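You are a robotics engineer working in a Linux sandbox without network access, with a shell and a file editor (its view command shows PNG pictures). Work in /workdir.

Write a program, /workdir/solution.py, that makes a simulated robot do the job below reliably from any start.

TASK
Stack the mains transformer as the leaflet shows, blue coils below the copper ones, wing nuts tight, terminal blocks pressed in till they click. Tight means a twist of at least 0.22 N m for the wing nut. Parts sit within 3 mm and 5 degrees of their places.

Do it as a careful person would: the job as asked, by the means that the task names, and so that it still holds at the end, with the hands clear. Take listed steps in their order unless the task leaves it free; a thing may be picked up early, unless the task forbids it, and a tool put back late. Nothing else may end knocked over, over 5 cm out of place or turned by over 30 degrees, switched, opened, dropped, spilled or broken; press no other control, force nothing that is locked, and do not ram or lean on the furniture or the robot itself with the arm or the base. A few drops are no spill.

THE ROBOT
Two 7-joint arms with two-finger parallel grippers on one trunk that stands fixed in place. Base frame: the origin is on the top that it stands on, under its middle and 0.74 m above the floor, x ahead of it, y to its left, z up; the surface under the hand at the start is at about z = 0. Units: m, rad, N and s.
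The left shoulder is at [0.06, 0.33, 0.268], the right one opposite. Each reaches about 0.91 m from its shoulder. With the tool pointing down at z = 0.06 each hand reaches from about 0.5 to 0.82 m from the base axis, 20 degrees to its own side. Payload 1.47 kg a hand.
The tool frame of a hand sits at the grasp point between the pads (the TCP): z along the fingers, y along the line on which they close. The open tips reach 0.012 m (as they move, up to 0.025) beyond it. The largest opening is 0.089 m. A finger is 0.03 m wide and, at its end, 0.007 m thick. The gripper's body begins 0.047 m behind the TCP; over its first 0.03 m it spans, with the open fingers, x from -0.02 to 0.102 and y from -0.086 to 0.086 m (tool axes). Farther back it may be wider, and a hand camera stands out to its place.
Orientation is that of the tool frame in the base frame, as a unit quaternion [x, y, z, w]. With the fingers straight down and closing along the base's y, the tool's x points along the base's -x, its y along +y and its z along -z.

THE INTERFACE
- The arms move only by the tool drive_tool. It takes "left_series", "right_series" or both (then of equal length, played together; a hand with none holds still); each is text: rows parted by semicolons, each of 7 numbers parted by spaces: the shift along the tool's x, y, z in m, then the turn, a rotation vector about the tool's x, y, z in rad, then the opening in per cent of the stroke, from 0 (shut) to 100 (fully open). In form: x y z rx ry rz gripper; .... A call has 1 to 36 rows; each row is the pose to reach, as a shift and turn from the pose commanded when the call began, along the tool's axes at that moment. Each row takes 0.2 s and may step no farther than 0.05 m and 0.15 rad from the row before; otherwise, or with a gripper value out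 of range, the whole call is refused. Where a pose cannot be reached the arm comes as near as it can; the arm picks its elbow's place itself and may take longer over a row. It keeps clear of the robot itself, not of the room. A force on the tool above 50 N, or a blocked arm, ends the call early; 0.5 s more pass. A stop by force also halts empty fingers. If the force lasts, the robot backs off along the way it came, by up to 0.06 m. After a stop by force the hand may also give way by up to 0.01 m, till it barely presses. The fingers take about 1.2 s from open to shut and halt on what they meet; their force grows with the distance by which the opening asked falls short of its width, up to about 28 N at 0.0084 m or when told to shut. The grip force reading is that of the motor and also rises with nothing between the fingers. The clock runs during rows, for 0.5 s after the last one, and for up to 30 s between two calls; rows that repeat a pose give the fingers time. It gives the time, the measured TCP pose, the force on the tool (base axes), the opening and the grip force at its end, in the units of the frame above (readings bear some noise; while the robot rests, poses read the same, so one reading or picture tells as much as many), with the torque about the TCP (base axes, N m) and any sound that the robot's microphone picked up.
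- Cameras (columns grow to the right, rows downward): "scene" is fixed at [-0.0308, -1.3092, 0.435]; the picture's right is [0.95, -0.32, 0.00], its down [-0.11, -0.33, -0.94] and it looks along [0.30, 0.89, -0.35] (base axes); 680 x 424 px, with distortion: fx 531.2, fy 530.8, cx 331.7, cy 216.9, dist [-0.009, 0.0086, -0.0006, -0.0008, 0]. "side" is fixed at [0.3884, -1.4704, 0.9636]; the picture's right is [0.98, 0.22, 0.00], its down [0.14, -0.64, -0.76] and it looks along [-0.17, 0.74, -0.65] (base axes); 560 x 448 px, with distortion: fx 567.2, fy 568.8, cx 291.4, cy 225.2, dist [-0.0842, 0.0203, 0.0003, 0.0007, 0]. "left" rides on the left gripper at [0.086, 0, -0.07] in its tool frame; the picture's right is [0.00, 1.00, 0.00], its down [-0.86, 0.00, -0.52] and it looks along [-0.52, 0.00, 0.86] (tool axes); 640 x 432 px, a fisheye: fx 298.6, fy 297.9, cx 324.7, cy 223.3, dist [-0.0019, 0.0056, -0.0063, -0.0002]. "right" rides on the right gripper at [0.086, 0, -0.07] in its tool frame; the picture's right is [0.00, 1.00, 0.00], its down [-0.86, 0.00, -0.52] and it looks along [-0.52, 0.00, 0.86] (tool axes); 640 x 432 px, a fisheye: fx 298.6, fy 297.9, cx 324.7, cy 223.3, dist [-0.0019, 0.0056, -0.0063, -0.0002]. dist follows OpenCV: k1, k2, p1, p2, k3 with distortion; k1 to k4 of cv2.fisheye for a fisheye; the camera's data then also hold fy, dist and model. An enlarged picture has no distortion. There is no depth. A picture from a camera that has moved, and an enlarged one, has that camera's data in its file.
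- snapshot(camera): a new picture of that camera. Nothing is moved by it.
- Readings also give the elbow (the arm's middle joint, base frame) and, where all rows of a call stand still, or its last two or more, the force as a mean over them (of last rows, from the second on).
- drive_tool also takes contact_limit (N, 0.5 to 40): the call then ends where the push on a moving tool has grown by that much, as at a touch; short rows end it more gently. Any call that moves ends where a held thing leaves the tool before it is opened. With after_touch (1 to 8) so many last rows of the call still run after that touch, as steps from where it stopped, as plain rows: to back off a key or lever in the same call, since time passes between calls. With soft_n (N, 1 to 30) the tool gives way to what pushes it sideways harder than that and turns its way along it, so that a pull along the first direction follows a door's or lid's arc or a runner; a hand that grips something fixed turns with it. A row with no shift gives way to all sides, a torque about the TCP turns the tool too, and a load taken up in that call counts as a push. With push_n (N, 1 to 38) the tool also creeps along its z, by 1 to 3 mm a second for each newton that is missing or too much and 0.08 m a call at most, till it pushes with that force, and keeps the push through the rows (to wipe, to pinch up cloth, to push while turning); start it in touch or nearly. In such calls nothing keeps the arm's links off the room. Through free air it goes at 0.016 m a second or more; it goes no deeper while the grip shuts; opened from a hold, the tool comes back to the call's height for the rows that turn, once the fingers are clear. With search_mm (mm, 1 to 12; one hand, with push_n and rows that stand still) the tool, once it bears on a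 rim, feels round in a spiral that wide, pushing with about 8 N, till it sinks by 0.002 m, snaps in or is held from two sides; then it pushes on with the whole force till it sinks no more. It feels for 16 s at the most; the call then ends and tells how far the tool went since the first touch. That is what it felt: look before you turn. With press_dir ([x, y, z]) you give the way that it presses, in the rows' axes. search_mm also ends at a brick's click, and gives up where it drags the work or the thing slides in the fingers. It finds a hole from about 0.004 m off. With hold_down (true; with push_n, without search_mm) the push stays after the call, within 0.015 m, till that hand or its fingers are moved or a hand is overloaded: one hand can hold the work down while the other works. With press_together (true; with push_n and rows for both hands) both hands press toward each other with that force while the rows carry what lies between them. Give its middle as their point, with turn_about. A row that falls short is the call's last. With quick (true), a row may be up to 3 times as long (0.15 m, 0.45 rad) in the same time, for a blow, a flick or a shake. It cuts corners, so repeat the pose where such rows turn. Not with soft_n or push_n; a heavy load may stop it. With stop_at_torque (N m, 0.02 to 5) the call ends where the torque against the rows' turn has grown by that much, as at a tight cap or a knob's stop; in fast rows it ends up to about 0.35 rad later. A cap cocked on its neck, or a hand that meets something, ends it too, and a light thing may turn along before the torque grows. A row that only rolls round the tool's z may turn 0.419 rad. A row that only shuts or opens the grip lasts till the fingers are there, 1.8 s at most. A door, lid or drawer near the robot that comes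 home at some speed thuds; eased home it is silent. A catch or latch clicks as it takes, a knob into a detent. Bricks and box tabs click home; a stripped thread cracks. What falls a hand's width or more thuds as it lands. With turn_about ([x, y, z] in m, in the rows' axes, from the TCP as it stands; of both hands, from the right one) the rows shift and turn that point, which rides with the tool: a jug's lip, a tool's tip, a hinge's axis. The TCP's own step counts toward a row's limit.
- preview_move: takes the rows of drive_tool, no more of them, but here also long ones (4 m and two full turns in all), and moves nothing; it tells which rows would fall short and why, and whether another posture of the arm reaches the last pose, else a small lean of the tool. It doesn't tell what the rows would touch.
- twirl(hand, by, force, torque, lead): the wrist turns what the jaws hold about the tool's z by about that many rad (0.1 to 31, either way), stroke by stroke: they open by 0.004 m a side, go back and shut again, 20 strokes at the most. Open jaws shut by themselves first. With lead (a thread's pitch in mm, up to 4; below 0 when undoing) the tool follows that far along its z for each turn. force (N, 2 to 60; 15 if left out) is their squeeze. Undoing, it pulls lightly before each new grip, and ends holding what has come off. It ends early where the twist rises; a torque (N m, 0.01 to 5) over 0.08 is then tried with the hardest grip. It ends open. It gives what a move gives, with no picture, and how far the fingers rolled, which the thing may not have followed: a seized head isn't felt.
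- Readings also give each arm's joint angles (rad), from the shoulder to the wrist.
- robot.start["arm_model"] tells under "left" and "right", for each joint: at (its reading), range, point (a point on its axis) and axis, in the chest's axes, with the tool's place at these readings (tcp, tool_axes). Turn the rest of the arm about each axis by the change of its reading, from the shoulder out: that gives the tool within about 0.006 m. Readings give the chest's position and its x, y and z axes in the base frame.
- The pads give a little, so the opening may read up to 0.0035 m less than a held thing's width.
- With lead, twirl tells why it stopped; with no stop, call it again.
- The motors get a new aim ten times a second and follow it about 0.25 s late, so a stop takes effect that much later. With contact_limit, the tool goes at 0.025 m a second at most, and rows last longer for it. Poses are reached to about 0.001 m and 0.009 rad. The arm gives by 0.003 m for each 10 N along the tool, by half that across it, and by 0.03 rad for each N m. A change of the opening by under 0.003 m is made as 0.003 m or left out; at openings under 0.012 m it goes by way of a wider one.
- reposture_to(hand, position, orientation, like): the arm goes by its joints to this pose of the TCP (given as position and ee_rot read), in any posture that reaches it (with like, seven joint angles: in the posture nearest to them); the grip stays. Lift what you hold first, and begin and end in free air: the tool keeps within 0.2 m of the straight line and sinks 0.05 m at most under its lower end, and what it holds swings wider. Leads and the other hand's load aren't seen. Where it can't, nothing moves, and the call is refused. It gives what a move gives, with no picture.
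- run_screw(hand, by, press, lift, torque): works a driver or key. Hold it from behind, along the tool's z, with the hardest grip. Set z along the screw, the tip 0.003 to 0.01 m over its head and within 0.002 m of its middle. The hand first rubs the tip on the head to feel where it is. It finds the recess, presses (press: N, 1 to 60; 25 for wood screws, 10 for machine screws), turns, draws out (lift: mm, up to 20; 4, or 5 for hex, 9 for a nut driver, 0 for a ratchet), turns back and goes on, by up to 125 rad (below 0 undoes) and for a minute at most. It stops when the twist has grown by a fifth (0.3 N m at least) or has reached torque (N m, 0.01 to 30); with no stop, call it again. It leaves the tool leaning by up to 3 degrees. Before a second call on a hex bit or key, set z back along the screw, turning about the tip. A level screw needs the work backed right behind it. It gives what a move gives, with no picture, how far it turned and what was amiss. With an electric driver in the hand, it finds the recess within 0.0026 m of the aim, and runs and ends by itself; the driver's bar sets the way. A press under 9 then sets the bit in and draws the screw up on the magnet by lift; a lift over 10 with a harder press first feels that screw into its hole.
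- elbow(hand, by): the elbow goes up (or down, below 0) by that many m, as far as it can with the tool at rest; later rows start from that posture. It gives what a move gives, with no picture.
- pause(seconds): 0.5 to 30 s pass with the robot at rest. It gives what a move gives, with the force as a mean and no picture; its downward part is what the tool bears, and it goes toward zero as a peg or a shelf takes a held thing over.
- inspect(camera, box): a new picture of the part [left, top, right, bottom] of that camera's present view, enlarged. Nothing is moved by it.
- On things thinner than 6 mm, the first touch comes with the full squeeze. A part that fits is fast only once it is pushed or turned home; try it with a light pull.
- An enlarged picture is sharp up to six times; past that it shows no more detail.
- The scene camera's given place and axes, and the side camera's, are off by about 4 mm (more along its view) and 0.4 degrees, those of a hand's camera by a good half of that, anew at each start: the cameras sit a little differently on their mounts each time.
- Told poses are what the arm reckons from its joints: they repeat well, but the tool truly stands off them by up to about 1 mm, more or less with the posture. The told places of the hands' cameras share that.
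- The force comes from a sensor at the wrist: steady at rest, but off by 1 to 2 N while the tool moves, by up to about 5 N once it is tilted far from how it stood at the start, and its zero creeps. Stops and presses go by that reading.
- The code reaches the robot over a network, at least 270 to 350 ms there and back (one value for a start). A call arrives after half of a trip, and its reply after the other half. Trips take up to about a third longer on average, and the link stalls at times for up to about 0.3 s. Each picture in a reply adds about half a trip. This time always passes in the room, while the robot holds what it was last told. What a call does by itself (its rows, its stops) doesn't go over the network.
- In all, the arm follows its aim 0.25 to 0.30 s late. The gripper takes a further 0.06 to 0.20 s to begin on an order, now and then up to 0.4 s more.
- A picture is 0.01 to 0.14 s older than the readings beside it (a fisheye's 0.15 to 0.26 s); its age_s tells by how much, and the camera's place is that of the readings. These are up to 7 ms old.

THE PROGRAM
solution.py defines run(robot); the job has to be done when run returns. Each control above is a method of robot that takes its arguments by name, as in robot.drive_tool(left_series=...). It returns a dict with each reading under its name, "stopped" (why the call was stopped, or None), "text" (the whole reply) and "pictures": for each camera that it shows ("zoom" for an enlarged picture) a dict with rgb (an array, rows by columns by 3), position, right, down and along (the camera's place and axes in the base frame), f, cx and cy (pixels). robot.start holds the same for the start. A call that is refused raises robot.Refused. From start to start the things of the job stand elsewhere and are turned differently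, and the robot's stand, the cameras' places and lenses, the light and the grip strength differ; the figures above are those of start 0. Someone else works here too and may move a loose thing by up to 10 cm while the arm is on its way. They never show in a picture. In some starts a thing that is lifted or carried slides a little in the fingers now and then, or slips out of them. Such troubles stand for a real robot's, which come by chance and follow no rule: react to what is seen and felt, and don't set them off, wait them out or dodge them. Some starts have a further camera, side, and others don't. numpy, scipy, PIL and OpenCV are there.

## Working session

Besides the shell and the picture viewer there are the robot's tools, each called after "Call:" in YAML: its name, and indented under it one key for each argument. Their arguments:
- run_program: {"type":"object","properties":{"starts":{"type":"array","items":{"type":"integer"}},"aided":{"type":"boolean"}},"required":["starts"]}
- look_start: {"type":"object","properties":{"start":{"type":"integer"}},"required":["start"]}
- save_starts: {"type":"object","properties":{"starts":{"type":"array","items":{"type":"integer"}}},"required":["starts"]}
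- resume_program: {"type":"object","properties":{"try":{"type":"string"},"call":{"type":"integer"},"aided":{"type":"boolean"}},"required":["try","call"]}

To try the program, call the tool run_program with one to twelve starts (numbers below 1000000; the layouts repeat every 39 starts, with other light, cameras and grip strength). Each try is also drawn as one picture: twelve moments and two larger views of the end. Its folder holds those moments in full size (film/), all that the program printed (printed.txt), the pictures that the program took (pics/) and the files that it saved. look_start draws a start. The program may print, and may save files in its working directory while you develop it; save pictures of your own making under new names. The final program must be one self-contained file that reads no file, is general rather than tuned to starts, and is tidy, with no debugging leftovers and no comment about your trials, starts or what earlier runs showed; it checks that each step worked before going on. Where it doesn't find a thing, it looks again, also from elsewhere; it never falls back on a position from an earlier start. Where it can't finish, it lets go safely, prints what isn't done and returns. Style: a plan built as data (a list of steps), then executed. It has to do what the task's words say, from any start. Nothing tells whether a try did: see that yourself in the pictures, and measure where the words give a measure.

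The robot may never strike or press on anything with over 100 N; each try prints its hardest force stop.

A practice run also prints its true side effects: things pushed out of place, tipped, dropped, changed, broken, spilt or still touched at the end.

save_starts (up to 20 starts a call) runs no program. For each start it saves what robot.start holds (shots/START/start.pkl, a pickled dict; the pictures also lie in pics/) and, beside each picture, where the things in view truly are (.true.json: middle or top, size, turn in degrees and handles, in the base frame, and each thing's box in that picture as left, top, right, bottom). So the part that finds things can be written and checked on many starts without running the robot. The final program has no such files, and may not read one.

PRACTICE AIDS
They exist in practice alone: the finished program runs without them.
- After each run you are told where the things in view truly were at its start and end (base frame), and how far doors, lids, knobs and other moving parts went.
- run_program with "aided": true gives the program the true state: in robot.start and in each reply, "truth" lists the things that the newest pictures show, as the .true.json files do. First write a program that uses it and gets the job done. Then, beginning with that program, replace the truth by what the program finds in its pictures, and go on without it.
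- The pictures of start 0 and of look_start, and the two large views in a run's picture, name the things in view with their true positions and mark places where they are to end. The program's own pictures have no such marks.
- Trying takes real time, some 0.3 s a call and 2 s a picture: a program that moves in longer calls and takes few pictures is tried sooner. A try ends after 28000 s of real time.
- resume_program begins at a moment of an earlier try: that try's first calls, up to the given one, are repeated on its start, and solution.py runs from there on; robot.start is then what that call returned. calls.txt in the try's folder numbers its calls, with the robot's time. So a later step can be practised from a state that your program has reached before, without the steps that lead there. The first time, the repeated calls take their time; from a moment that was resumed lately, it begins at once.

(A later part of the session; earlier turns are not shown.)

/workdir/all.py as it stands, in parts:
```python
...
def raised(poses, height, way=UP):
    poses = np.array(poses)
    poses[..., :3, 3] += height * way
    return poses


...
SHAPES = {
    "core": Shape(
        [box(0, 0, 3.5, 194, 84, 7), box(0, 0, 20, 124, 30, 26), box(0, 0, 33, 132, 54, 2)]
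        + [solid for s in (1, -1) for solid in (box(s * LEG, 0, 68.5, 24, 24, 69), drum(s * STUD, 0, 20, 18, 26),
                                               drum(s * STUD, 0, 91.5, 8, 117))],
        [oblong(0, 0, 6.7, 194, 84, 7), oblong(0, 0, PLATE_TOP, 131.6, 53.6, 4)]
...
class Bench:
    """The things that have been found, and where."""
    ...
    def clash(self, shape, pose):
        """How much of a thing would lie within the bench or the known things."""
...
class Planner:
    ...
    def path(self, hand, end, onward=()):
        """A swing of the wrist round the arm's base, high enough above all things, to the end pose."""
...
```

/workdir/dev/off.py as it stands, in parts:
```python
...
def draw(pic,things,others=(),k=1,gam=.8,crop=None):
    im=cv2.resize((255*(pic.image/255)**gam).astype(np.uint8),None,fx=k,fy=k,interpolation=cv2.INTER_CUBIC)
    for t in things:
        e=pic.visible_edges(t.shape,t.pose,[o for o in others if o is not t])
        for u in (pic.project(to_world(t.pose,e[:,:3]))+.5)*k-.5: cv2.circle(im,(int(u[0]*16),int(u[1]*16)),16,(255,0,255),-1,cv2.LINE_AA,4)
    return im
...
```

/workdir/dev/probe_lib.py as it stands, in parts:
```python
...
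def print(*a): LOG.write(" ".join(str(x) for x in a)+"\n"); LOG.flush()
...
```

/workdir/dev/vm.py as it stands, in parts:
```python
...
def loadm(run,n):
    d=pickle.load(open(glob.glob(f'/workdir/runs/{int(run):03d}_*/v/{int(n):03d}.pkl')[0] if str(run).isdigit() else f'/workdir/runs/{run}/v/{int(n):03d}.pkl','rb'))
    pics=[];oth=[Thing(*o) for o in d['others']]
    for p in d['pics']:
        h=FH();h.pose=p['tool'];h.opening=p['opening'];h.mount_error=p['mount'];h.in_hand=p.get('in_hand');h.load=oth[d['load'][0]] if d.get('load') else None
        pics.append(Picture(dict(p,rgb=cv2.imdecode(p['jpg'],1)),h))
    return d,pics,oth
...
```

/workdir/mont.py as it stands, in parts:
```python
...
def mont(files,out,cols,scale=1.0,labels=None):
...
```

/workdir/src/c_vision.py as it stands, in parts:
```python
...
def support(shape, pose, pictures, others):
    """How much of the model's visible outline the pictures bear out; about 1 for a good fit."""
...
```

View /workdir/pics/m1.png

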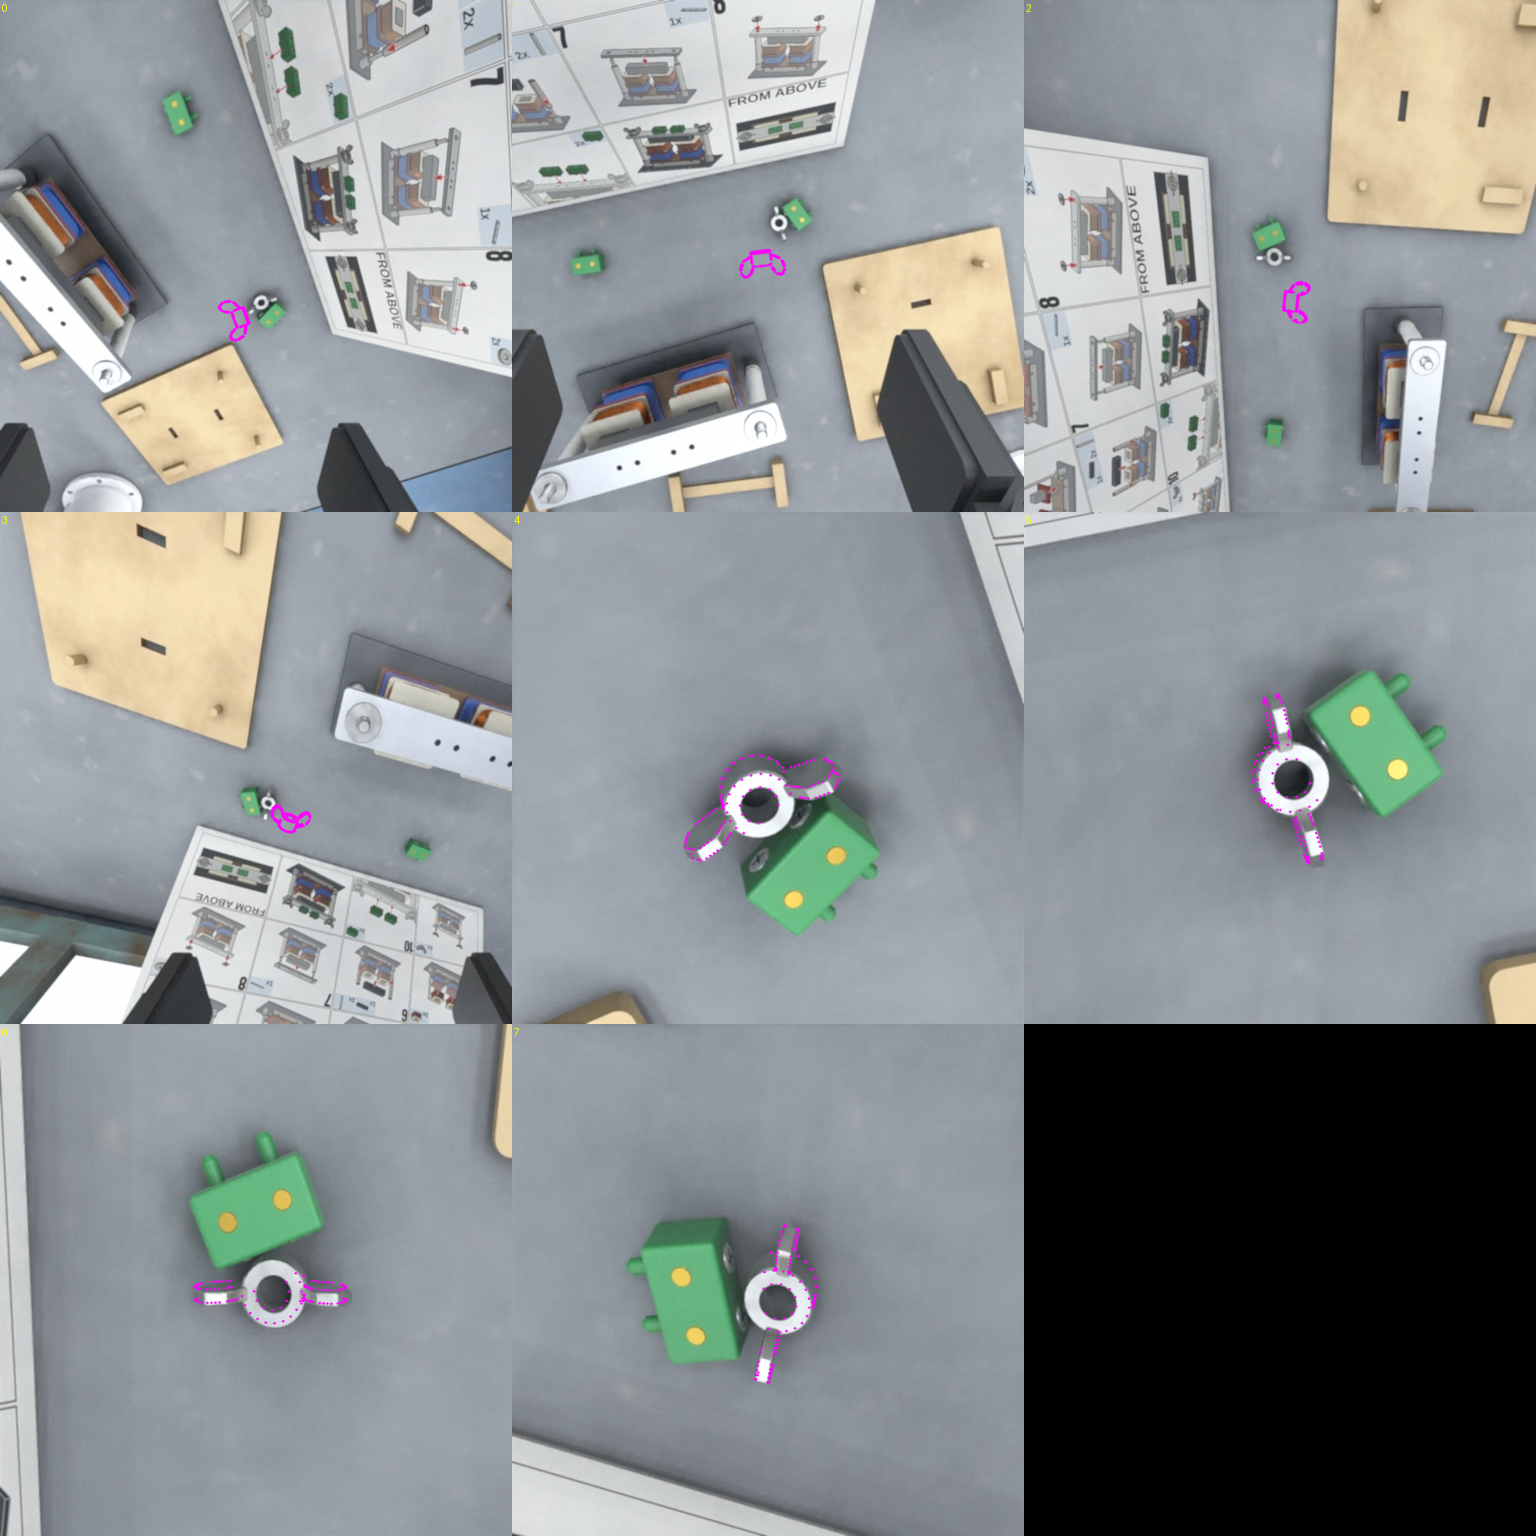

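```bash
cd /workdir/dev && cat off.py | head -40; cat > /tmp/t1.py <<'E'
import sys; sys.path.insert(0,'/workdir/dev')
from vm import *
d,pics,oth=loadm('044_start62',108)
b=Bench(); b.things=oth
sh=SHAPES['nut']; p=d['after']
print(support(sh,p,pics,oth),[round(support(sh,p,[q],oth),2) for q in pics],b.clash(sh,p),b.clash(sh,raised(p,.001)))
print(support(sh,p,pics,[t for t in oth if t.kind!='terminal']))
print([(t.kind,np.round(t.pose[:3,3]*1e3)) for t in oth if t.kind=='terminal'])
mont([draw(q,[t for t in oth if t.kind=='terminal'],[]) for q in pics[:2]],'/workdir/pics/m1.png',2,.7)
E
python3 /tmp/t1.py; sed -n 1,250p ../src/c_vision.py
```

```text
import sys,pickle,time;sys.path+=['/workdir','/workdir/dev']
import glob
src=''.join(open(f).read() for f in sorted(glob.glob('/workdir/src/*.py')))
exec(compile(src,'/workdir/all.py','exec')); open('/workdir/all.py','w').write(src)
from mont import mont
np.set_printoptions(suppress=True,precision=2,linewidth=200)
class FH:
    mount_error=np.eye(4);load=None
def load(f,hand=None):
    h=hand or FH();out=[]
    for d in pickle.load(open(f,'rb')):
        h.pose=make_pose(d['R'],d['p']);h.opening=d['opening']
        if 'mount' in d: h.mount_error=d['mount']
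        p=Picture(d,h);p.tag=d['tag'];out.append(p)
    return out
def draw(pic,things,others=(),k=1,gam=.8,crop=None):
    im=cv2.resize((255*(pic.image/255)**gam).astype(np.uint8),None,fx=k,fy=k,interpolation=cv2.INTER_CUBIC)
    for t in things:
        e=pic.visible_edges(t.shape,t.pose,[o for o in others if o is not t])
        for u in (pic.project(to_world(t.pose,e[:,:3]))+.5)*k-.5: cv2.circle(im,(int(u[0]*16),int(u[1]*16)),16,(255,0,255),-1,cv2.LINE_AA,4)
    return im
NAMES={'transformer core':'core','iron yoke':'yoke','clamp bar':'bar','fibre spacer':'spacer','primary coil':'blue coil','secondary coil':'copper coil','stud sleeve':'sleeve','steel washer':'washer','wing nut':'nut'}
def desc(T): return '%.1f %.1f %.1f yaw %.1f'%(*(T[:3,3]*1e3),math.degrees(math.atan2(T[1,0],T[0,0])))
import json
from PIL import Image
MOUNT=make_pose(np.stack([[0,1,0],[-0.8572,0,-0.515],[-0.515,0,0.8572]],1),(0.086,0,-0.07))
def runpic(d,n,hand=None,opening=0.0887,mount=None):
    f=glob.glob(f'/workdir/runs/{d}/pics/{n:03d}_*.json')[0];j=json.load(open(f));j['rgb']=np.array(Image.open(f[:-4]+'png').convert('RGB'))
    h=hand or FH();h.opening=opening
    R=Rotation.from_matrix(np.stack([j['right'],j['down'],j['along']],1)).as_matrix()
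    h.pose=make_pose(R,j['position'])@inverse(MOUNT if mount is None else mount)
    return Picture(j,h)
def state(d,call=None):
    f=sorted(glob.glob(f'/workdir/runs/{d}/v/state*.pkl'))[0] if call is None else f'/workdir/runs/{d}/v/state{call:04d}.pkl'
    st=pickle.load(open(f,'rb'));return [Thing(k,p) for k,p,*_ in st['things']],st
0.6060643749205962 [0.91, 0.62, 0.21, 0.63] 0.23376739615279937 0.23376739615279937
0.6253225072402233
[('terminal', array([ 414., -139.,    9.])), ('terminal', array([418.,  71.,   9.]))]
# ---------------------------------------------------------------- pictures and model fitting

EDGE_FLOOR = 3.0                    # grey levels a pixel at which an edge counts by half
SHARP = 0.9 * MM                    # the size of a pixel up to which small marks show
HALO = -0.8 * MM                    # a thing hides that much more than its drawing
ON_TOP = np.array([5 * MM, 5 * MM, 0.05 * MM, 0.001, 0.001, 0.2])
LOOSE = np.array([5 * MM, 5 * MM, 3 * MM, 0.2, 0.2, 0.2])
AS_GRIPPED = np.array([1 * MM, 0.4 * MM, 0.15 * MM, 0.008, 0.008, 0.008])
# How a load may have moved between the pads, the likeliest first: the spans to sweep, and the play then left.
SLIDES = [((0, 0, 12 * MM, 0, 0, 0), (0.3 * MM, 0.4 * MM, 2 * MM, 0.008, 0.008, 0.008)),
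          ((9 * MM, 0, 12 * MM, 0, 0, 0), (2 * MM, 0.4 * MM, 2 * MM, 0.008, 0.008, 0.008)),
          ((12 * MM, 0, 12 * MM, 0, 0.36, 0), (2 * MM, 0.4 * MM, 2 * MM, 0.012, 0.08, 0.012))]
MOUNT_PLAY = np.array([2.5 * MM] * 3 + [0.004] * 3)


def sample(image, pixels):
    flat = pixels.reshape(-1, 2).astype(np.float32)
    padded = np.pad(flat, ((0, -len(flat) % 1024), (0, 0))).reshape(-1, 1024, 2)
    values = cv2.remap(image, padded, None, cv2.INTER_LINEAR)
    return values.reshape(-1, image.shape[2])[:len(flat)].reshape(*pixels.shape[:-1], -1)


def edge_field(image, blur):
    """Edge strength (0 to 1) times the cosine and sine of twice the edge's direction."""
    smooth = cv2.GaussianBlur(image, (0, 0), blur)
    gx, gy = (cv2.Sobel(smooth, cv2.CV_32F, *order) * (max(blur, 1.0) / 8) for order in ((1, 0), (0, 1)))
    xx, yy, xy = (gx * gx).mean(2), (gy * gy).mean(2), (gx * gy).mean(2)
    return np.dstack([yy - xx, -2 * xy]) / (xx + yy + EDGE_FLOOR ** 2)[..., None]


def doubled(directions):
    x, y = directions[..., 0], directions[..., 1]
    return np.stack([x * x - y * y, 2 * x * y], -1)


def colour_match(image, colour):
    """How well white-balanced pixels fit a named colour, from 0 to 1."""
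    red, green, blue = np.moveaxis(np.log(image + 4), -1, 0)
    warm, leafy = red - blue, green - (red + blue) / 2
    margin = {
        "red": lambda: np.minimum(red - green - 0.45, -leafy - 0.15),
        "blue": lambda: np.minimum(-warm - 0.6, blue - green - 0.35),
        "green": lambda: leafy - 0.3,
        "wood": lambda: np.minimum(warm - 0.25, leafy + 0.05),
        "brown": lambda: np.minimum(warm - 0.25, leafy + 0.12),
        "copper": lambda: np.maximum(np.minimum(0.35 - np.hypot(warm - 0.08, 2 * leafy), green - 4.75),
                                     np.minimum(warm - 1.0, leafy + 0.15)),
        "grey": lambda: 0.35 - np.hypot(warm, 2 * leafy),
    }[colour]()
    return np.clip(0.5 + margin / 0.2, 0, 1)


class Picture:
    """A picture of a hand's camera. The hand holds the correction of the camera's mount."""

    def __init__(self, data, hand):
        self.data, self.hand = data, hand
        self.tool, self.opening = hand.pose, hand.opening
        self.image = data["rgb"].astype(np.float32)
        axes = Rotation.from_matrix(np.stack([data["right"], data["down"], data["along"]], 1)).as_matrix()
        self.told_mount = inverse(self.tool) @ make_pose(axes, data["position"])
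        self.cache = {}

    @property
    def camera(self):
        return self.tool @ self.hand.mount_error @ self.told_mount

    def project(self, points):
        data = self.data
        local = to_local(self.camera, points)
        if data.get("model") == "fisheye":
            off_axis = np.maximum(np.hypot(local[..., 0], local[..., 1]), 1e-9)
            angle = np.minimum(np.arctan2(off_axis, local[..., 2]), 1.3)
            scale = angle * np.polyval([*data["dist"][::-1], 1], angle ** 2) / off_axis
        else:
            scale = 1 / np.maximum(local[..., 2], 1e-3)
        return local[..., :2] * scale[..., None] * (data["f"], data.get("fy", data["f"])) + (data["cx"], data["cy"])

    def inside(self, pixels):
        height, width = self.image.shape[:2]
        within = (pixels > 3).all(-1) & (pixels < (width - 4, height - 4)).all(-1)
        if self.data.get("model") == "fisheye":
            within &= np.linalg.norm(pixels - (self.data["cx"], self.data["cy"]), axis=-1) < self.data["f"]
        return within

    def footprint(self):
        """The part of the bench (x, y from and to) that the picture shows well."""
        ticks = np.arange(-0.4, 0.41, 0.02)
        points = np.array(list(itertools.product(ticks, ticks, [0.0]))) + self.camera[:3, 3] * (1, 1, 0)
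        steep = unit(self.camera[:3, 3] - points)[:, 2] > 0.74
        points = points[self.inside(self.project(points)) & steep, :2]
        return np.concatenate([points.min(0, initial=9), points.max(0, initial=-9)])

    def pixel_size(self, point):
        return np.linalg.norm(point - self.camera[:3, 3]) / self.data["f"]

    def directions(self, points, tangents):
        pixels = self.project(points)
        return pixels, unit(self.project(points + 1e-4 * tangents) - pixels)

    def filtered(self, function, blur):
        blur = 0.7 * 1.5 ** max(0, round(math.log(max(blur, 0.7) / 0.7, 1.5)))
        if (function, blur) not in self.cache:
            self.cache[function, blur] = function(self.image, blur)
        return self.cache[function, blur]

    def balanced(self, pixels, blur=0.0):
        """Colours at the pixels, with the cast of the picture's grey parts taken out."""
        if "cast" not in self.cache:
            colours = self.image[::4, ::4].reshape(-1, 3) + 1
            grey = colours[(colours.max(1) < 1.35 * colours.min(1)) & (colours.min(1) > 40)]
            self.cache["cast"] = np.median(grey / grey.mean(1, keepdims=True), 0) if len(grey) > 500 else 1
        image = self.filtered(blurred, blur) if blur else self.image
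        return (sample(image, pixels) / self.cache["cast"]).astype(np.float32)

    def unhidden(self, points, others):
        eye = self.camera[:3, 3]
        sights = unit(points - eye)
        free = self.inside(self.project(points))
        free &= ~hidden_by(hand_solids(self.opening), to_local(self.tool, eye), to_local(self.tool, points), HALO)
        for thing in others:
            pose = self.tool @ self.hand.in_hand if thing is self.hand.load else thing.pose
            offset = pose[:3, 3] - eye
            near = free & (offset @ offset - (sights @ offset) ** 2 < (thing.shape.radius + 2 * MM) ** 2)
            if near.any():
                free[near] = ~hidden_by(thing.shape.solids, to_local(pose, eye), to_local(pose, points[near]), HALO)
        return free

    def shows(self, thing, others):
        """Whether the thing is in plain view, and not far off."""
        points = to_world(thing.pose, thing.shape.edges[:, :3])
        steep = unit(self.camera[:3, 3] - thing.pose[:3, 3])[2] > 0.74
        return steep and self.unhidden(points, [other for other in others if other.shape.edges.size]).mean() > 0.7

    def explained(self, things):
        """A mask of the pixels that the hand and the things take up; of a board, only its rim."""
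        mask = np.zeros(self.image.shape[:2], np.uint8)
        grid = np.array(list(itertools.product((-1, -0.5, 0, 0.5, 1), repeat=3)))
        solids = [(hand_solids(self.opening), self.tool)]
        for thing in things:
            if thing.kind == "board":
                rim = self.project(to_world(thing.pose, thing.shape.edges[:, :3]))
                for column, row in np.clip(rim, -99, 999).astype(int).tolist():
                    cv2.circle(mask, (column, row), 3, 1, -1)
            elif thing.kind not in ("pedestal", "blocks"):
                solids.append((thing.shape.solids, thing.pose))
        for solid, pose in [(solid, pose) for group, pose in solids for solid in group]:
            points = to_world(pose, solid[:3] + grid * (solid[3:6] + 2 * MM))
            points = points[(points[:, 2] > -5 * MM) & (points[:, 2] < self.camera[2, 3] - 0.02)]
            if len(points):
                cv2.fillConvexPoly(mask, cv2.convexHull(np.clip(self.project(points), -999, 1999).astype(np.int32)), 1)
        return mask[..., None].astype(np.float32)

    def off_known_edges(self, things, width):
        """A mask that leaves out the edges of the things."""
        mask = np.ones(self.image.shape[:2], np.uint8)
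        for thing in things:
            edges = self.visible_edges(thing.shape, thing.pose, [other for other in things if other is not thing])
            strokes = [self.project(to_world(thing.pose, edges[:, :3] + ahead * edges[:, 3:]))
                       for ahead in (-width, width)]
            cv2.polylines(mask, np.stack(strokes, 1).astype(np.int32), False, 0,
                          max(1, round(width / self.pixel_size(thing.pose[:3, 3]))))
        return mask[..., None].astype(np.float32)

    def visible_edges(self, shape, pose, others):
        eye = to_local(pose, self.camera[:3, 3])
        edges = shape.outline(eye)
        edges = edges[~hidden_by(shape.solids, eye, edges[:, :3], 0.45 * MM)]
        return edges[self.unhidden(to_world(pose, edges[:, :3]), others)]


def blurred(image, blur):
    return cv2.GaussianBlur(image, (0, 0), blur)


def nearest_edges(picture, points, tangents, reach):
    """For each model sample: the edge found across it, the way across, and whether there is one."""
    pixels, along = picture.directions(points, tangents)
    across = along[:, ::-1] * (-1, 1)
    span = max(1.5, reach / picture.pixel_size(points.mean(0)))
    step = max(0.5, span / 8)
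    offsets = np.arange(-math.ceil(span / step) - 2, math.ceil(span / step) + 3) * step
    grid = (pixels[:, None, None] + offsets[:, None, None] * across[:, None, None]
            + np.arange(-2, 3)[:, None] * max(1.0, step) * along[:, None, None])
    profile = sample(picture.filtered(blurred, step), grid).mean(2)
    slope = np.sqrt(((profile[:, 2:] - profile[:, :-2]) ** 2).mean(2))
    before, peak, after = slope[:, :-2], slope[:, 1:-1], slope[:, 2:]
    offsets = offsets[2:-2]
    merit = ((peak >= before) & (peak > after)) * peak / (peak + 12) * np.exp(-0.7 * (offsets / span) ** 2)
    best = (np.arange(len(points)), merit.argmax(1))
    fine = 0.5 * (before - after)[best] / np.minimum((before - 2 * peak + after)[best], -1e-6)
    found = (merit[best] > 0) & (peak[best] > 2.0)
    return pixels + across * (offsets[best[1]] + step * np.clip(fine, -1, 1))[:, None], across, found


def edge_equations(picture, shape, pose, others, reach):
    """Distances (m) from the model's edges to the seen ones, their points, and their gradients."""
    edges = picture.visible_edges(shape, pose, others)
    if len(edges) < 6:
        return np.zeros(0), np.zeros((0, 3)), np.zeros((0, 3))
    points = to_world(pose, edges[:, :3])
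    seen, across, found = nearest_edges(picture, points, edges[:, 3:] @ pose[:3, :3].T, reach)
    pixels = picture.project(points)
    gradient = np.stack([((picture.project(points + 1e-5 * e) - pixels) * across).sum(1) for e in np.eye(3)], 1) / 1e-5
    scale = np.linalg.norm(gradient, axis=1)
    return (((seen - pixels) * across).sum(1) / scale)[found], points[found], (gradient / scale[:, None])[found]


def twist_rows(frame, points, gradient):
    local = gradient @ frame[:3, :3]
    return np.hstack([local, np.cross(to_local(frame, points), local)])


def refine(shape, pose, pictures, others, play=ON_TOP, axes=np.eye(3), reach=2 * MM, calibrate=False):
    """Moves the model onto the pictures' edges, within play along axes; may fit the mount too."""
    start = make_pose(axes, pose[:3, 3])
    hand = pictures[0].hand
    play = np.concatenate([play, MOUNT_PLAY if calibrate else np.full(6, 1e-9)])
    twist = np.concatenate([np.zeros(6), to_twist(hand.mount_error) if calibrate else np.zeros(6)])
    body = inverse(start) @ pose
    for stage in np.repeat(np.geomspace(reach, min(reach, 0.45 * MM), 4), 2):
        normal, pull = np.diag(play ** -2.0), -twist * play ** -2.0
        for picture in pictures:
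            miss, points, gradient = edge_equations(picture, shape, pose, others, stage)
            rows = np.hstack([twist_rows(make_pose(axes, pose[:3, 3]), points, gradient),
                              -twist_rows(picture.tool, points, gradient)])
            noise = max(stage / 3, 0.4 * picture.pixel_size(pose[:3, 3]))
            weights = 0.25 / (noise ** 2 + miss ** 2)
            normal += rows.T @ (rows * weights[:, None])
            pull += rows.T @ (miss * weights)
        twist += play * np.linalg.solve(normal * np.outer(play, play), pull * play)
        pose = start @ from_twist(twist[:6]) @ body
        if calibrate:
            hand.mount_error = from_twist(twist[6:])
    return pose


def wrong_marks(shape, pose, picture, others):
    """For each mark in plain view, whether it is wrongly as green as the middle of its face, or wrongly not."""
    marks = np.array(shape.marks).reshape(-1, 4)
    points, middles = to_world(pose, marks[:, :3] * MM), to_world(pose, marks[:, :3] * (0, MM, MM))
    facing = (unit(middles - pose[:3, 3]) * unit(picture.camera[:3, 3] - points)).sum(1) > 0.35
    at_mark, at_middle = np.log(picture.balanced(picture.project(np.array([points, middles]))) + 4) @ (-0.5, 1, -0.5)
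    return ((at_mark > 0.55 * at_middle) != marks[:, 3])[facing & picture.unhidden(points, others)]


def support(shape, pose, pictures, others):
    """How much of the model's visible outline the pictures bear out; about 1 for a good fit."""
    votes, faults = [], []
    for picture in pictures:
```

```bash
cd /workdir && python3 dev/vm.py 044_start22 166; sed -n 250,488p src/c_vision.py
```

```text
    for picture in pictures:
        if shape.marks and picture.pixel_size(pose[:3, 3]) < SHARP:
            faults += list(wrong_marks(shape, pose, picture, others))
        edges = picture.visible_edges(shape, pose, others)
        if len(edges):
            pixels, along = picture.directions(to_world(pose, edges[:, :3]), edges[:, 3:] @ pose[:3, :3].T)
            strengths = picture.filtered(edge_field, 0.2 * MM / picture.pixel_size(pose[:3, 3]))
            votes += list((sample(strengths, pixels) * doubled(along)).sum(1))
    return float(np.sum(votes) / max(len(votes), 30) / shape.crisp - 0.4 * np.sum(faults) / max(len(faults), 4))


def sweep(shape, pose, pictures, others, spans, step, axes=np.eye(3)):
    """The best pose on a grid that runs over spans (three shifts, three turns) along axes."""
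    steps = [step] * 3 + [min(1.2 * step / shape.radius, 0.12)] * 3
    ticks = [np.arange(-round(span / s), round(span / s) + 1) * s for span, s in zip(spans, steps)]
    shifts = np.array(list(itertools.product(*ticks[:3]))) @ axes.T
    best = (-1.0, pose)
    for angles in itertools.product(*ticks[3:]):
        turned = make_pose(Rotation.from_rotvec(axes @ angles).as_matrix() @ pose[:3, :3], pose[:3, 3])
        total, count = np.zeros(len(shifts)), 0
        for picture in pictures:
            edges = picture.visible_edges(shape, turned, others)
            edges = edges[::1 + len(edges) // 150]
            if len(edges):
                points = to_world(turned, edges[:, :3])
                along = picture.directions(points, edges[:, 3:] @ turned[:3, :3].T)[1]
                strengths = picture.filtered(edge_field, 0.4 * step / picture.pixel_size(pose[:3, 3]))
                total += (sample(strengths, picture.project(points + shifts[:, None])) * doubled(along)).sum((1, 2))
                count += len(edges)
        scores = total / max(count, 30)
        if scores.max() > best[0]:
            best = (scores.max(), shift(*shifts[scores.argmax()]) @ turned)
    return best[1]


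def fit_mount(thing, pictures, others):
    """Fits the thing and the camera's mount together, starting from where each view alone puts the thing."""
    shape, hand = thing.shape, pictures[0].hand
    rows, sides = [np.eye(6)[2:] * [[9], [0.1], [0.1], [0.1]]], [np.zeros(4)]
    hand.mount_error = np.eye(4)
    for picture in pictures:
        pose = sweep(shape, thing.pose, [picture], others, (16 * MM, 16 * MM, 0, 0, 0, 0.04), 2 * MM)
        pose = refine(shape, pose, [picture], others, reach=3 * MM)
        if support(shape, pose, [picture], others) > 0.5:
            sight = unit(pose[:3, 3] - picture.camera[:3, 3])
            across = np.eye(3) - np.outer(sight, sight)
            rows.append(across @ np.hstack([np.eye(3), -picture.tool[:3, :3]]))
            sides.append(across @ (pose - thing.pose)[:3, 3])
    shifts = np.linalg.lstsq(np.vstack(rows), np.concatenate(sides), rcond=None)[0]
    hand.mount_error = shift(*shifts[3:])
    return refine(shape, shift(*shifts[:2]) @ thing.pose, pictures, others, reach=4 * MM, calibrate=True)


def axes_along(closing, way):
    """Axes with z along way, and y as near to the closing axis as can be."""
    across = unit(np.cross(closing, way))
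    return np.stack([across, np.cross(way, across), way], 1)


def fit_load(shape, gripped, picture, others):
    """The pose of a part between the fingers, its support, and whether it has slid. One picture tells
    its distance poorly, so that is left as it was gripped unless a slide fits plainly better."""
    closing, sight = picture.tool[:3, Y], unit(gripped[:3, 3] - picture.camera[:3, 3])
    held = refine(shape, gripped, [picture], others, AS_GRIPPED, axes_along(closing, sight), reach=1.5 * MM)
    best, axes = (held, support(shape, held, [picture], others), False), axes_along(closing, way_up(picture.tool))
    for spans, play in SLIDES:
        if best[1] < 0.95:
            pose = sweep(shape, gripped, [picture], others, spans, 1.1 * MM, axes)
            pose = refine(shape, pose, [picture], others, np.array(play), axes, reach=1.5 * MM)
            score = support(shape, pose, [picture], others)
            best = (pose, score, True) if score > best[1] + 0.13 else best
    return best


def face_colour(shape, pose, picture, others):
    """How well the colour of the thing's upper face fits."""
    spots, level = shape.face.points, shape.face.level
    points = to_world(pose @ inverse(shape.rests[0].pose), np.c_[spots, np.full(len(spots), level)])
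    votes = colour_match(picture.balanced(picture.project(points)), shape.colour)[picture.unhidden(points, others)]
    return float(votes.sum() / max(len(votes), 1))


def body_colour(shape, pose, pictures, others):
    """How well the colour within the thing's outline fits."""
    points = to_world(pose, shape.inner)
    votes = [vote for picture in pictures for vote in
             colour_match(picture.balanced(picture.project(points)), shape.colour)[picture.unhidden(points, others)]]
    return float(np.sum(votes) / max(len(votes), 1))


def cast_edges(shape, pose, sight):
    """The edges that show along the line of sight: their points and directions in the base's axes."""
    eye = to_local(pose, pose[:3, 3] - sight)
    edges = shape.outline(eye)
    edges = edges[~hidden_by(shape.solids, eye, edges[:, :3], 0.45 * MM)]
    return to_world(pose, edges[:, :3]), edges[:, 3:] @ pose[:3, :3].T


def kernel_of(points, tangents, face, cell, half):
    """Edges and points of the thing's own colour, all in a plane, as a correlation kernel."""
    kernel = np.zeros((2 * half + 1, 2 * half + 1, 3), np.float32)
    columns, rows = np.rint(points / cell + half).astype(int).T
    np.add.at(kernel[..., :2], (rows, columns), doubled(unit(tangents)) / len(rows))
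    columns, rows = np.rint(face / cell + half).astype(int).T
    np.add.at(kernel[..., 2], (rows, columns), 0.5 / len(rows))
    return kernel


def face_template(shape, heading, cell):
    points, tangents = cast_edges(shape, turn(Z, heading) @ shape.rests[0].pose, np.array([0, 1e-3, -5]))
    level = (abs(points[:, 2] - shape.face.level) < 2.5 * MM) & (abs(tangents[:, 2]) < 0.5)
    half = math.ceil(np.linalg.norm(points[level, :2], axis=1).max() / cell) + 1
    spots = shape.face.points @ turn(Z, heading)[:2, :2].T
    return kernel_of(points[level, :2], tangents[level, :2], spots, cell, half)


def layers_of(picture, plane, colour, trusted):
    """The picture laid out on a plane: the edges, where they are trusted, and the lack of the colour."""
    pixels = picture.project(plane)
    middle = plane[len(plane) // 2, plane.shape[1] // 2]
    blur = 0.4 * np.linalg.norm(plane[0, 1] - plane[0, 0]) / picture.pixel_size(middle)
    view = blurred(picture.balanced(pixels, blur * (blur > 1)), 0.5)
    layers = np.dstack([edge_field(view, 1.0) * sample(trusted, pixels), colour_match(view, colour) - 1])
    return np.where(picture.inside(pixels)[..., None], layers, (0, 0, -1)).astype(np.float32)


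def detect(kind, floor, picture, area, others, count):
    """Likely poses of a kind laid out on a floor, from its upper face; area is x, y from and to."""
    shape = SHAPES[kind]
    cell = float(np.clip(shape.radius / 25, 1.4 * MM, 3 * MM))
    margin = shape.radius + 2 * cell
    xs, ys = (np.arange(area[k] - margin, area[k + 2] + margin, cell) for k in (X, Y))
    plane = np.dstack([*np.meshgrid(xs, ys), np.full((len(ys), len(xs)), floor + shape.face.level)])
    layers = layers_of(picture, plane, shape.colour, 1 - picture.explained(others))
    best, headings = np.full(plane.shape[:2], -1.0), np.zeros(plane.shape[:2])
    for heading in np.arange(0, shape.face.period + 1e-6, min(2.2 * cell / shape.radius, 0.2)):
        kernel = face_template(shape, heading, cell)
        scores = np.pad(cv2.matchTemplate(layers, kernel, cv2.TM_CCORR), len(kernel) // 2, constant_values=-1)
        headings[scores > best] = heading
        best = np.maximum(best, scores)
    best[(plane[..., :2] < area[:2]).any(2) | (plane[..., :2] > area[2:]).any(2)] = -1
    poses = (shift(*plane[peak][:2], floor) @ turn(Z, headings[peak]) @ shape.rests[0].pose
             for peak in peaks(best - 0.15, plane, max(0.012, 0.3 * shape.radius)))
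    free = (pose for pose in poses
            if all(distance_to(t.shape.solids, to_local(t.pose, pose[:3, 3])) > -1 * MM for t in others))
    return list(itertools.islice(free, count))


@functools.cache
def all_tips(kind, spacing):
    """Turns that tip a kind in all ways that look different, its rests first."""
    shape, ups = SHAPES[kind], np.zeros((0, 3))
    turns = np.array(shape.alike + shape.similar * bool(shape.marks))[:, :3, :3]
    rests = [(lying.pose[2, :3], 0.1) for lying in shape.rests]
    for up, apart in rests + [(up, spacing) for up in unit(np.random.default_rng(0).normal(size=(2000, 3)))]:
        if (turns @ up @ ups.T).max(initial=0) < math.cos(apart):
            ups = np.vstack([ups, up])
    return [tipped_up(np.eye(4), up) for up in ups]


def body_template(shape, pose, sight, cell, half):
    """The whole thing, cast along the line of sight on the level of its middle."""
    cast = np.vstack([np.eye(2), -sight[:2] / sight[2]])
    points, tangents = cast_edges(shape, pose, sight)
    return kernel_of(points @ cast, tangents @ cast, to_world(pose, shape.inner) @ cast, cell, half)


def fresh_layers(picture, planes, colour, others, cell):
    """For each plane, its layers without what the other things account for, and where it shows."""
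    trusted = picture.off_known_edges(others, 2.5 * cell)
    for plane in planes:
        shown = picture.unhidden(plane.reshape(-1, 3), others).reshape(*plane.shape[:2], 1).astype(np.float32)
        yield layers_of(picture, plane, colour, trusted) * shown, shown[..., 0]


def peaks(scores, places, apart):
    """The indices of the highest scores that lie apart, the highest first."""
    while scores.max(initial=0) > 0:
        peak = np.unravel_index(scores.argmax(), scores.shape)
        scores[np.linalg.norm(places - places[peak], axis=-1) < apart] = 0
        yield peak


def busy_spots(kind, pictures, area, others):
    """Points at which edges of all directions crowd in the colour of a small thing; the best come first."""
    shape, cell = SHAPES[kind], 1.4 * MM
    blur = 0.45 * shape.radius / cell
    xs, ys = (np.arange(area[k], area[k + 2], cell) for k in (X, Y))
    planes = np.stack(np.meshgrid(xs, ys, np.arange(0.01, 0.16, 0.02)), -1).transpose(2, 0, 1, 3)
    total, count = np.zeros((2, *planes.shape[:3]))
    for picture in pictures:
        for k, (layers, shown) in enumerate(fresh_layers(picture, planes, shape.colour, others, cell)):
            edges = layers[..., :2]
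            crowd = blurred(np.linalg.norm(edges, axis=2), blur) - np.linalg.norm(blurred(edges, blur), axis=2)
            total[k] += np.sqrt(np.maximum(crowd, 0) * blurred((1 + layers[..., 2]) * shown, 0.7 * blur))
            count[k] += blurred(shown, blur)
    scores = total / (count + 0.7) * np.array([is_borne(shape, plane, others, cell) for plane in planes])
    return (planes[peak] for peak in peaks(scores, planes * (1, 1, 0.4), 25 * MM))


def is_borne(shape, places, others, cell):
    """Whether a thing could lie with its middle at the places: near to something, and not within it."""
    gaps = np.array([places[..., Z], *(distance_to(t.shape.solids, to_local(t.pose, places)) for t in others)])
    bearers = [True, *(thing.kind not in ("robot", "leaflet") for thing in others)]
    return (gaps[bearers].min(0) < min(shape.radius, 55 * MM)) & (gaps.min(0) > -2 * cell)


def search(kind, pictures, middle, spans, others, count, grain=1.0):
    """Likely poses of a kind that may lie any way at all, within spans of a point; the best come first."""
    shape = SHAPES[kind]
    cell = grain * float(np.clip(shape.radius / 22, 1.3 * MM, 2.6 * MM))
    sights = [middle - picture.camera[:3, 3] for picture in pictures]
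    half = math.ceil(shape.radius / cell / abs(unit(np.array(sights))[:, Z]).min()) + 1
    reach = math.ceil(spans[X] / cell)
    size = fft.next_fast_len(2 * (half + reach) + 1, True)
    ticks = (np.arange(size) - half - reach) * cell
    levels = np.arange(max(middle[Z] - spans[Z], 3 * MM), middle[Z] + spans[Z], 3.5 * cell)
    planes = np.stack(np.meshgrid(middle[X] + ticks, middle[Y] + ticks, levels), -1).transpose(2, 0, 1, 3)
    places = planes[:, half:half + 2 * reach + 1, half:half + 2 * reach + 1]
    borne = np.array([is_borne(shape, level, others, cell) for level in places], bool).reshape(places.shape[:3])
    if not borne.any():
        return []
    planes, places, borne = (each[borne.any((1, 2))] for each in (planes, places, borne))
    spectra = [[layers for layers, _ in fresh_layers(picture, planes, shape.colour, others, cell)]
               for picture in pictures]
    spectra = fft.rfft2(np.concatenate(spectra, -1).transpose(0, 3, 1, 2))
    turns = [turn(Z, heading) @ tip for tip in all_tips(kind, 0.24 * grain ** 2)
             for heading in np.arange(0, 2 * math.pi, 2.5 * cell / shape.radius)]
    best, which = np.full(borne.shape, -1.0, np.float32), np.zeros(borne.shape, int)
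    for k, pose in enumerate(turns):
        kernels = np.dstack([body_template(shape, pose, sight, cell, half) for sight in sights])
        product = np.einsum("lcyx,cyx->lyx", spectra, fft.rfft2(kernels.transpose(2, 0, 1), (size, size)).conj())
        scores = fft.irfft2(product, (size, size))[:, :2 * reach + 1, :2 * reach + 1] / len(pictures)
        better = (scores > best) & borne
        best[better], which[better] = scores[better], k
    return [shift(*places[peak]) @ turns[which[peak]]
            for peak in itertools.islice(peaks(best, places, spans[X] / 6), count)]
```

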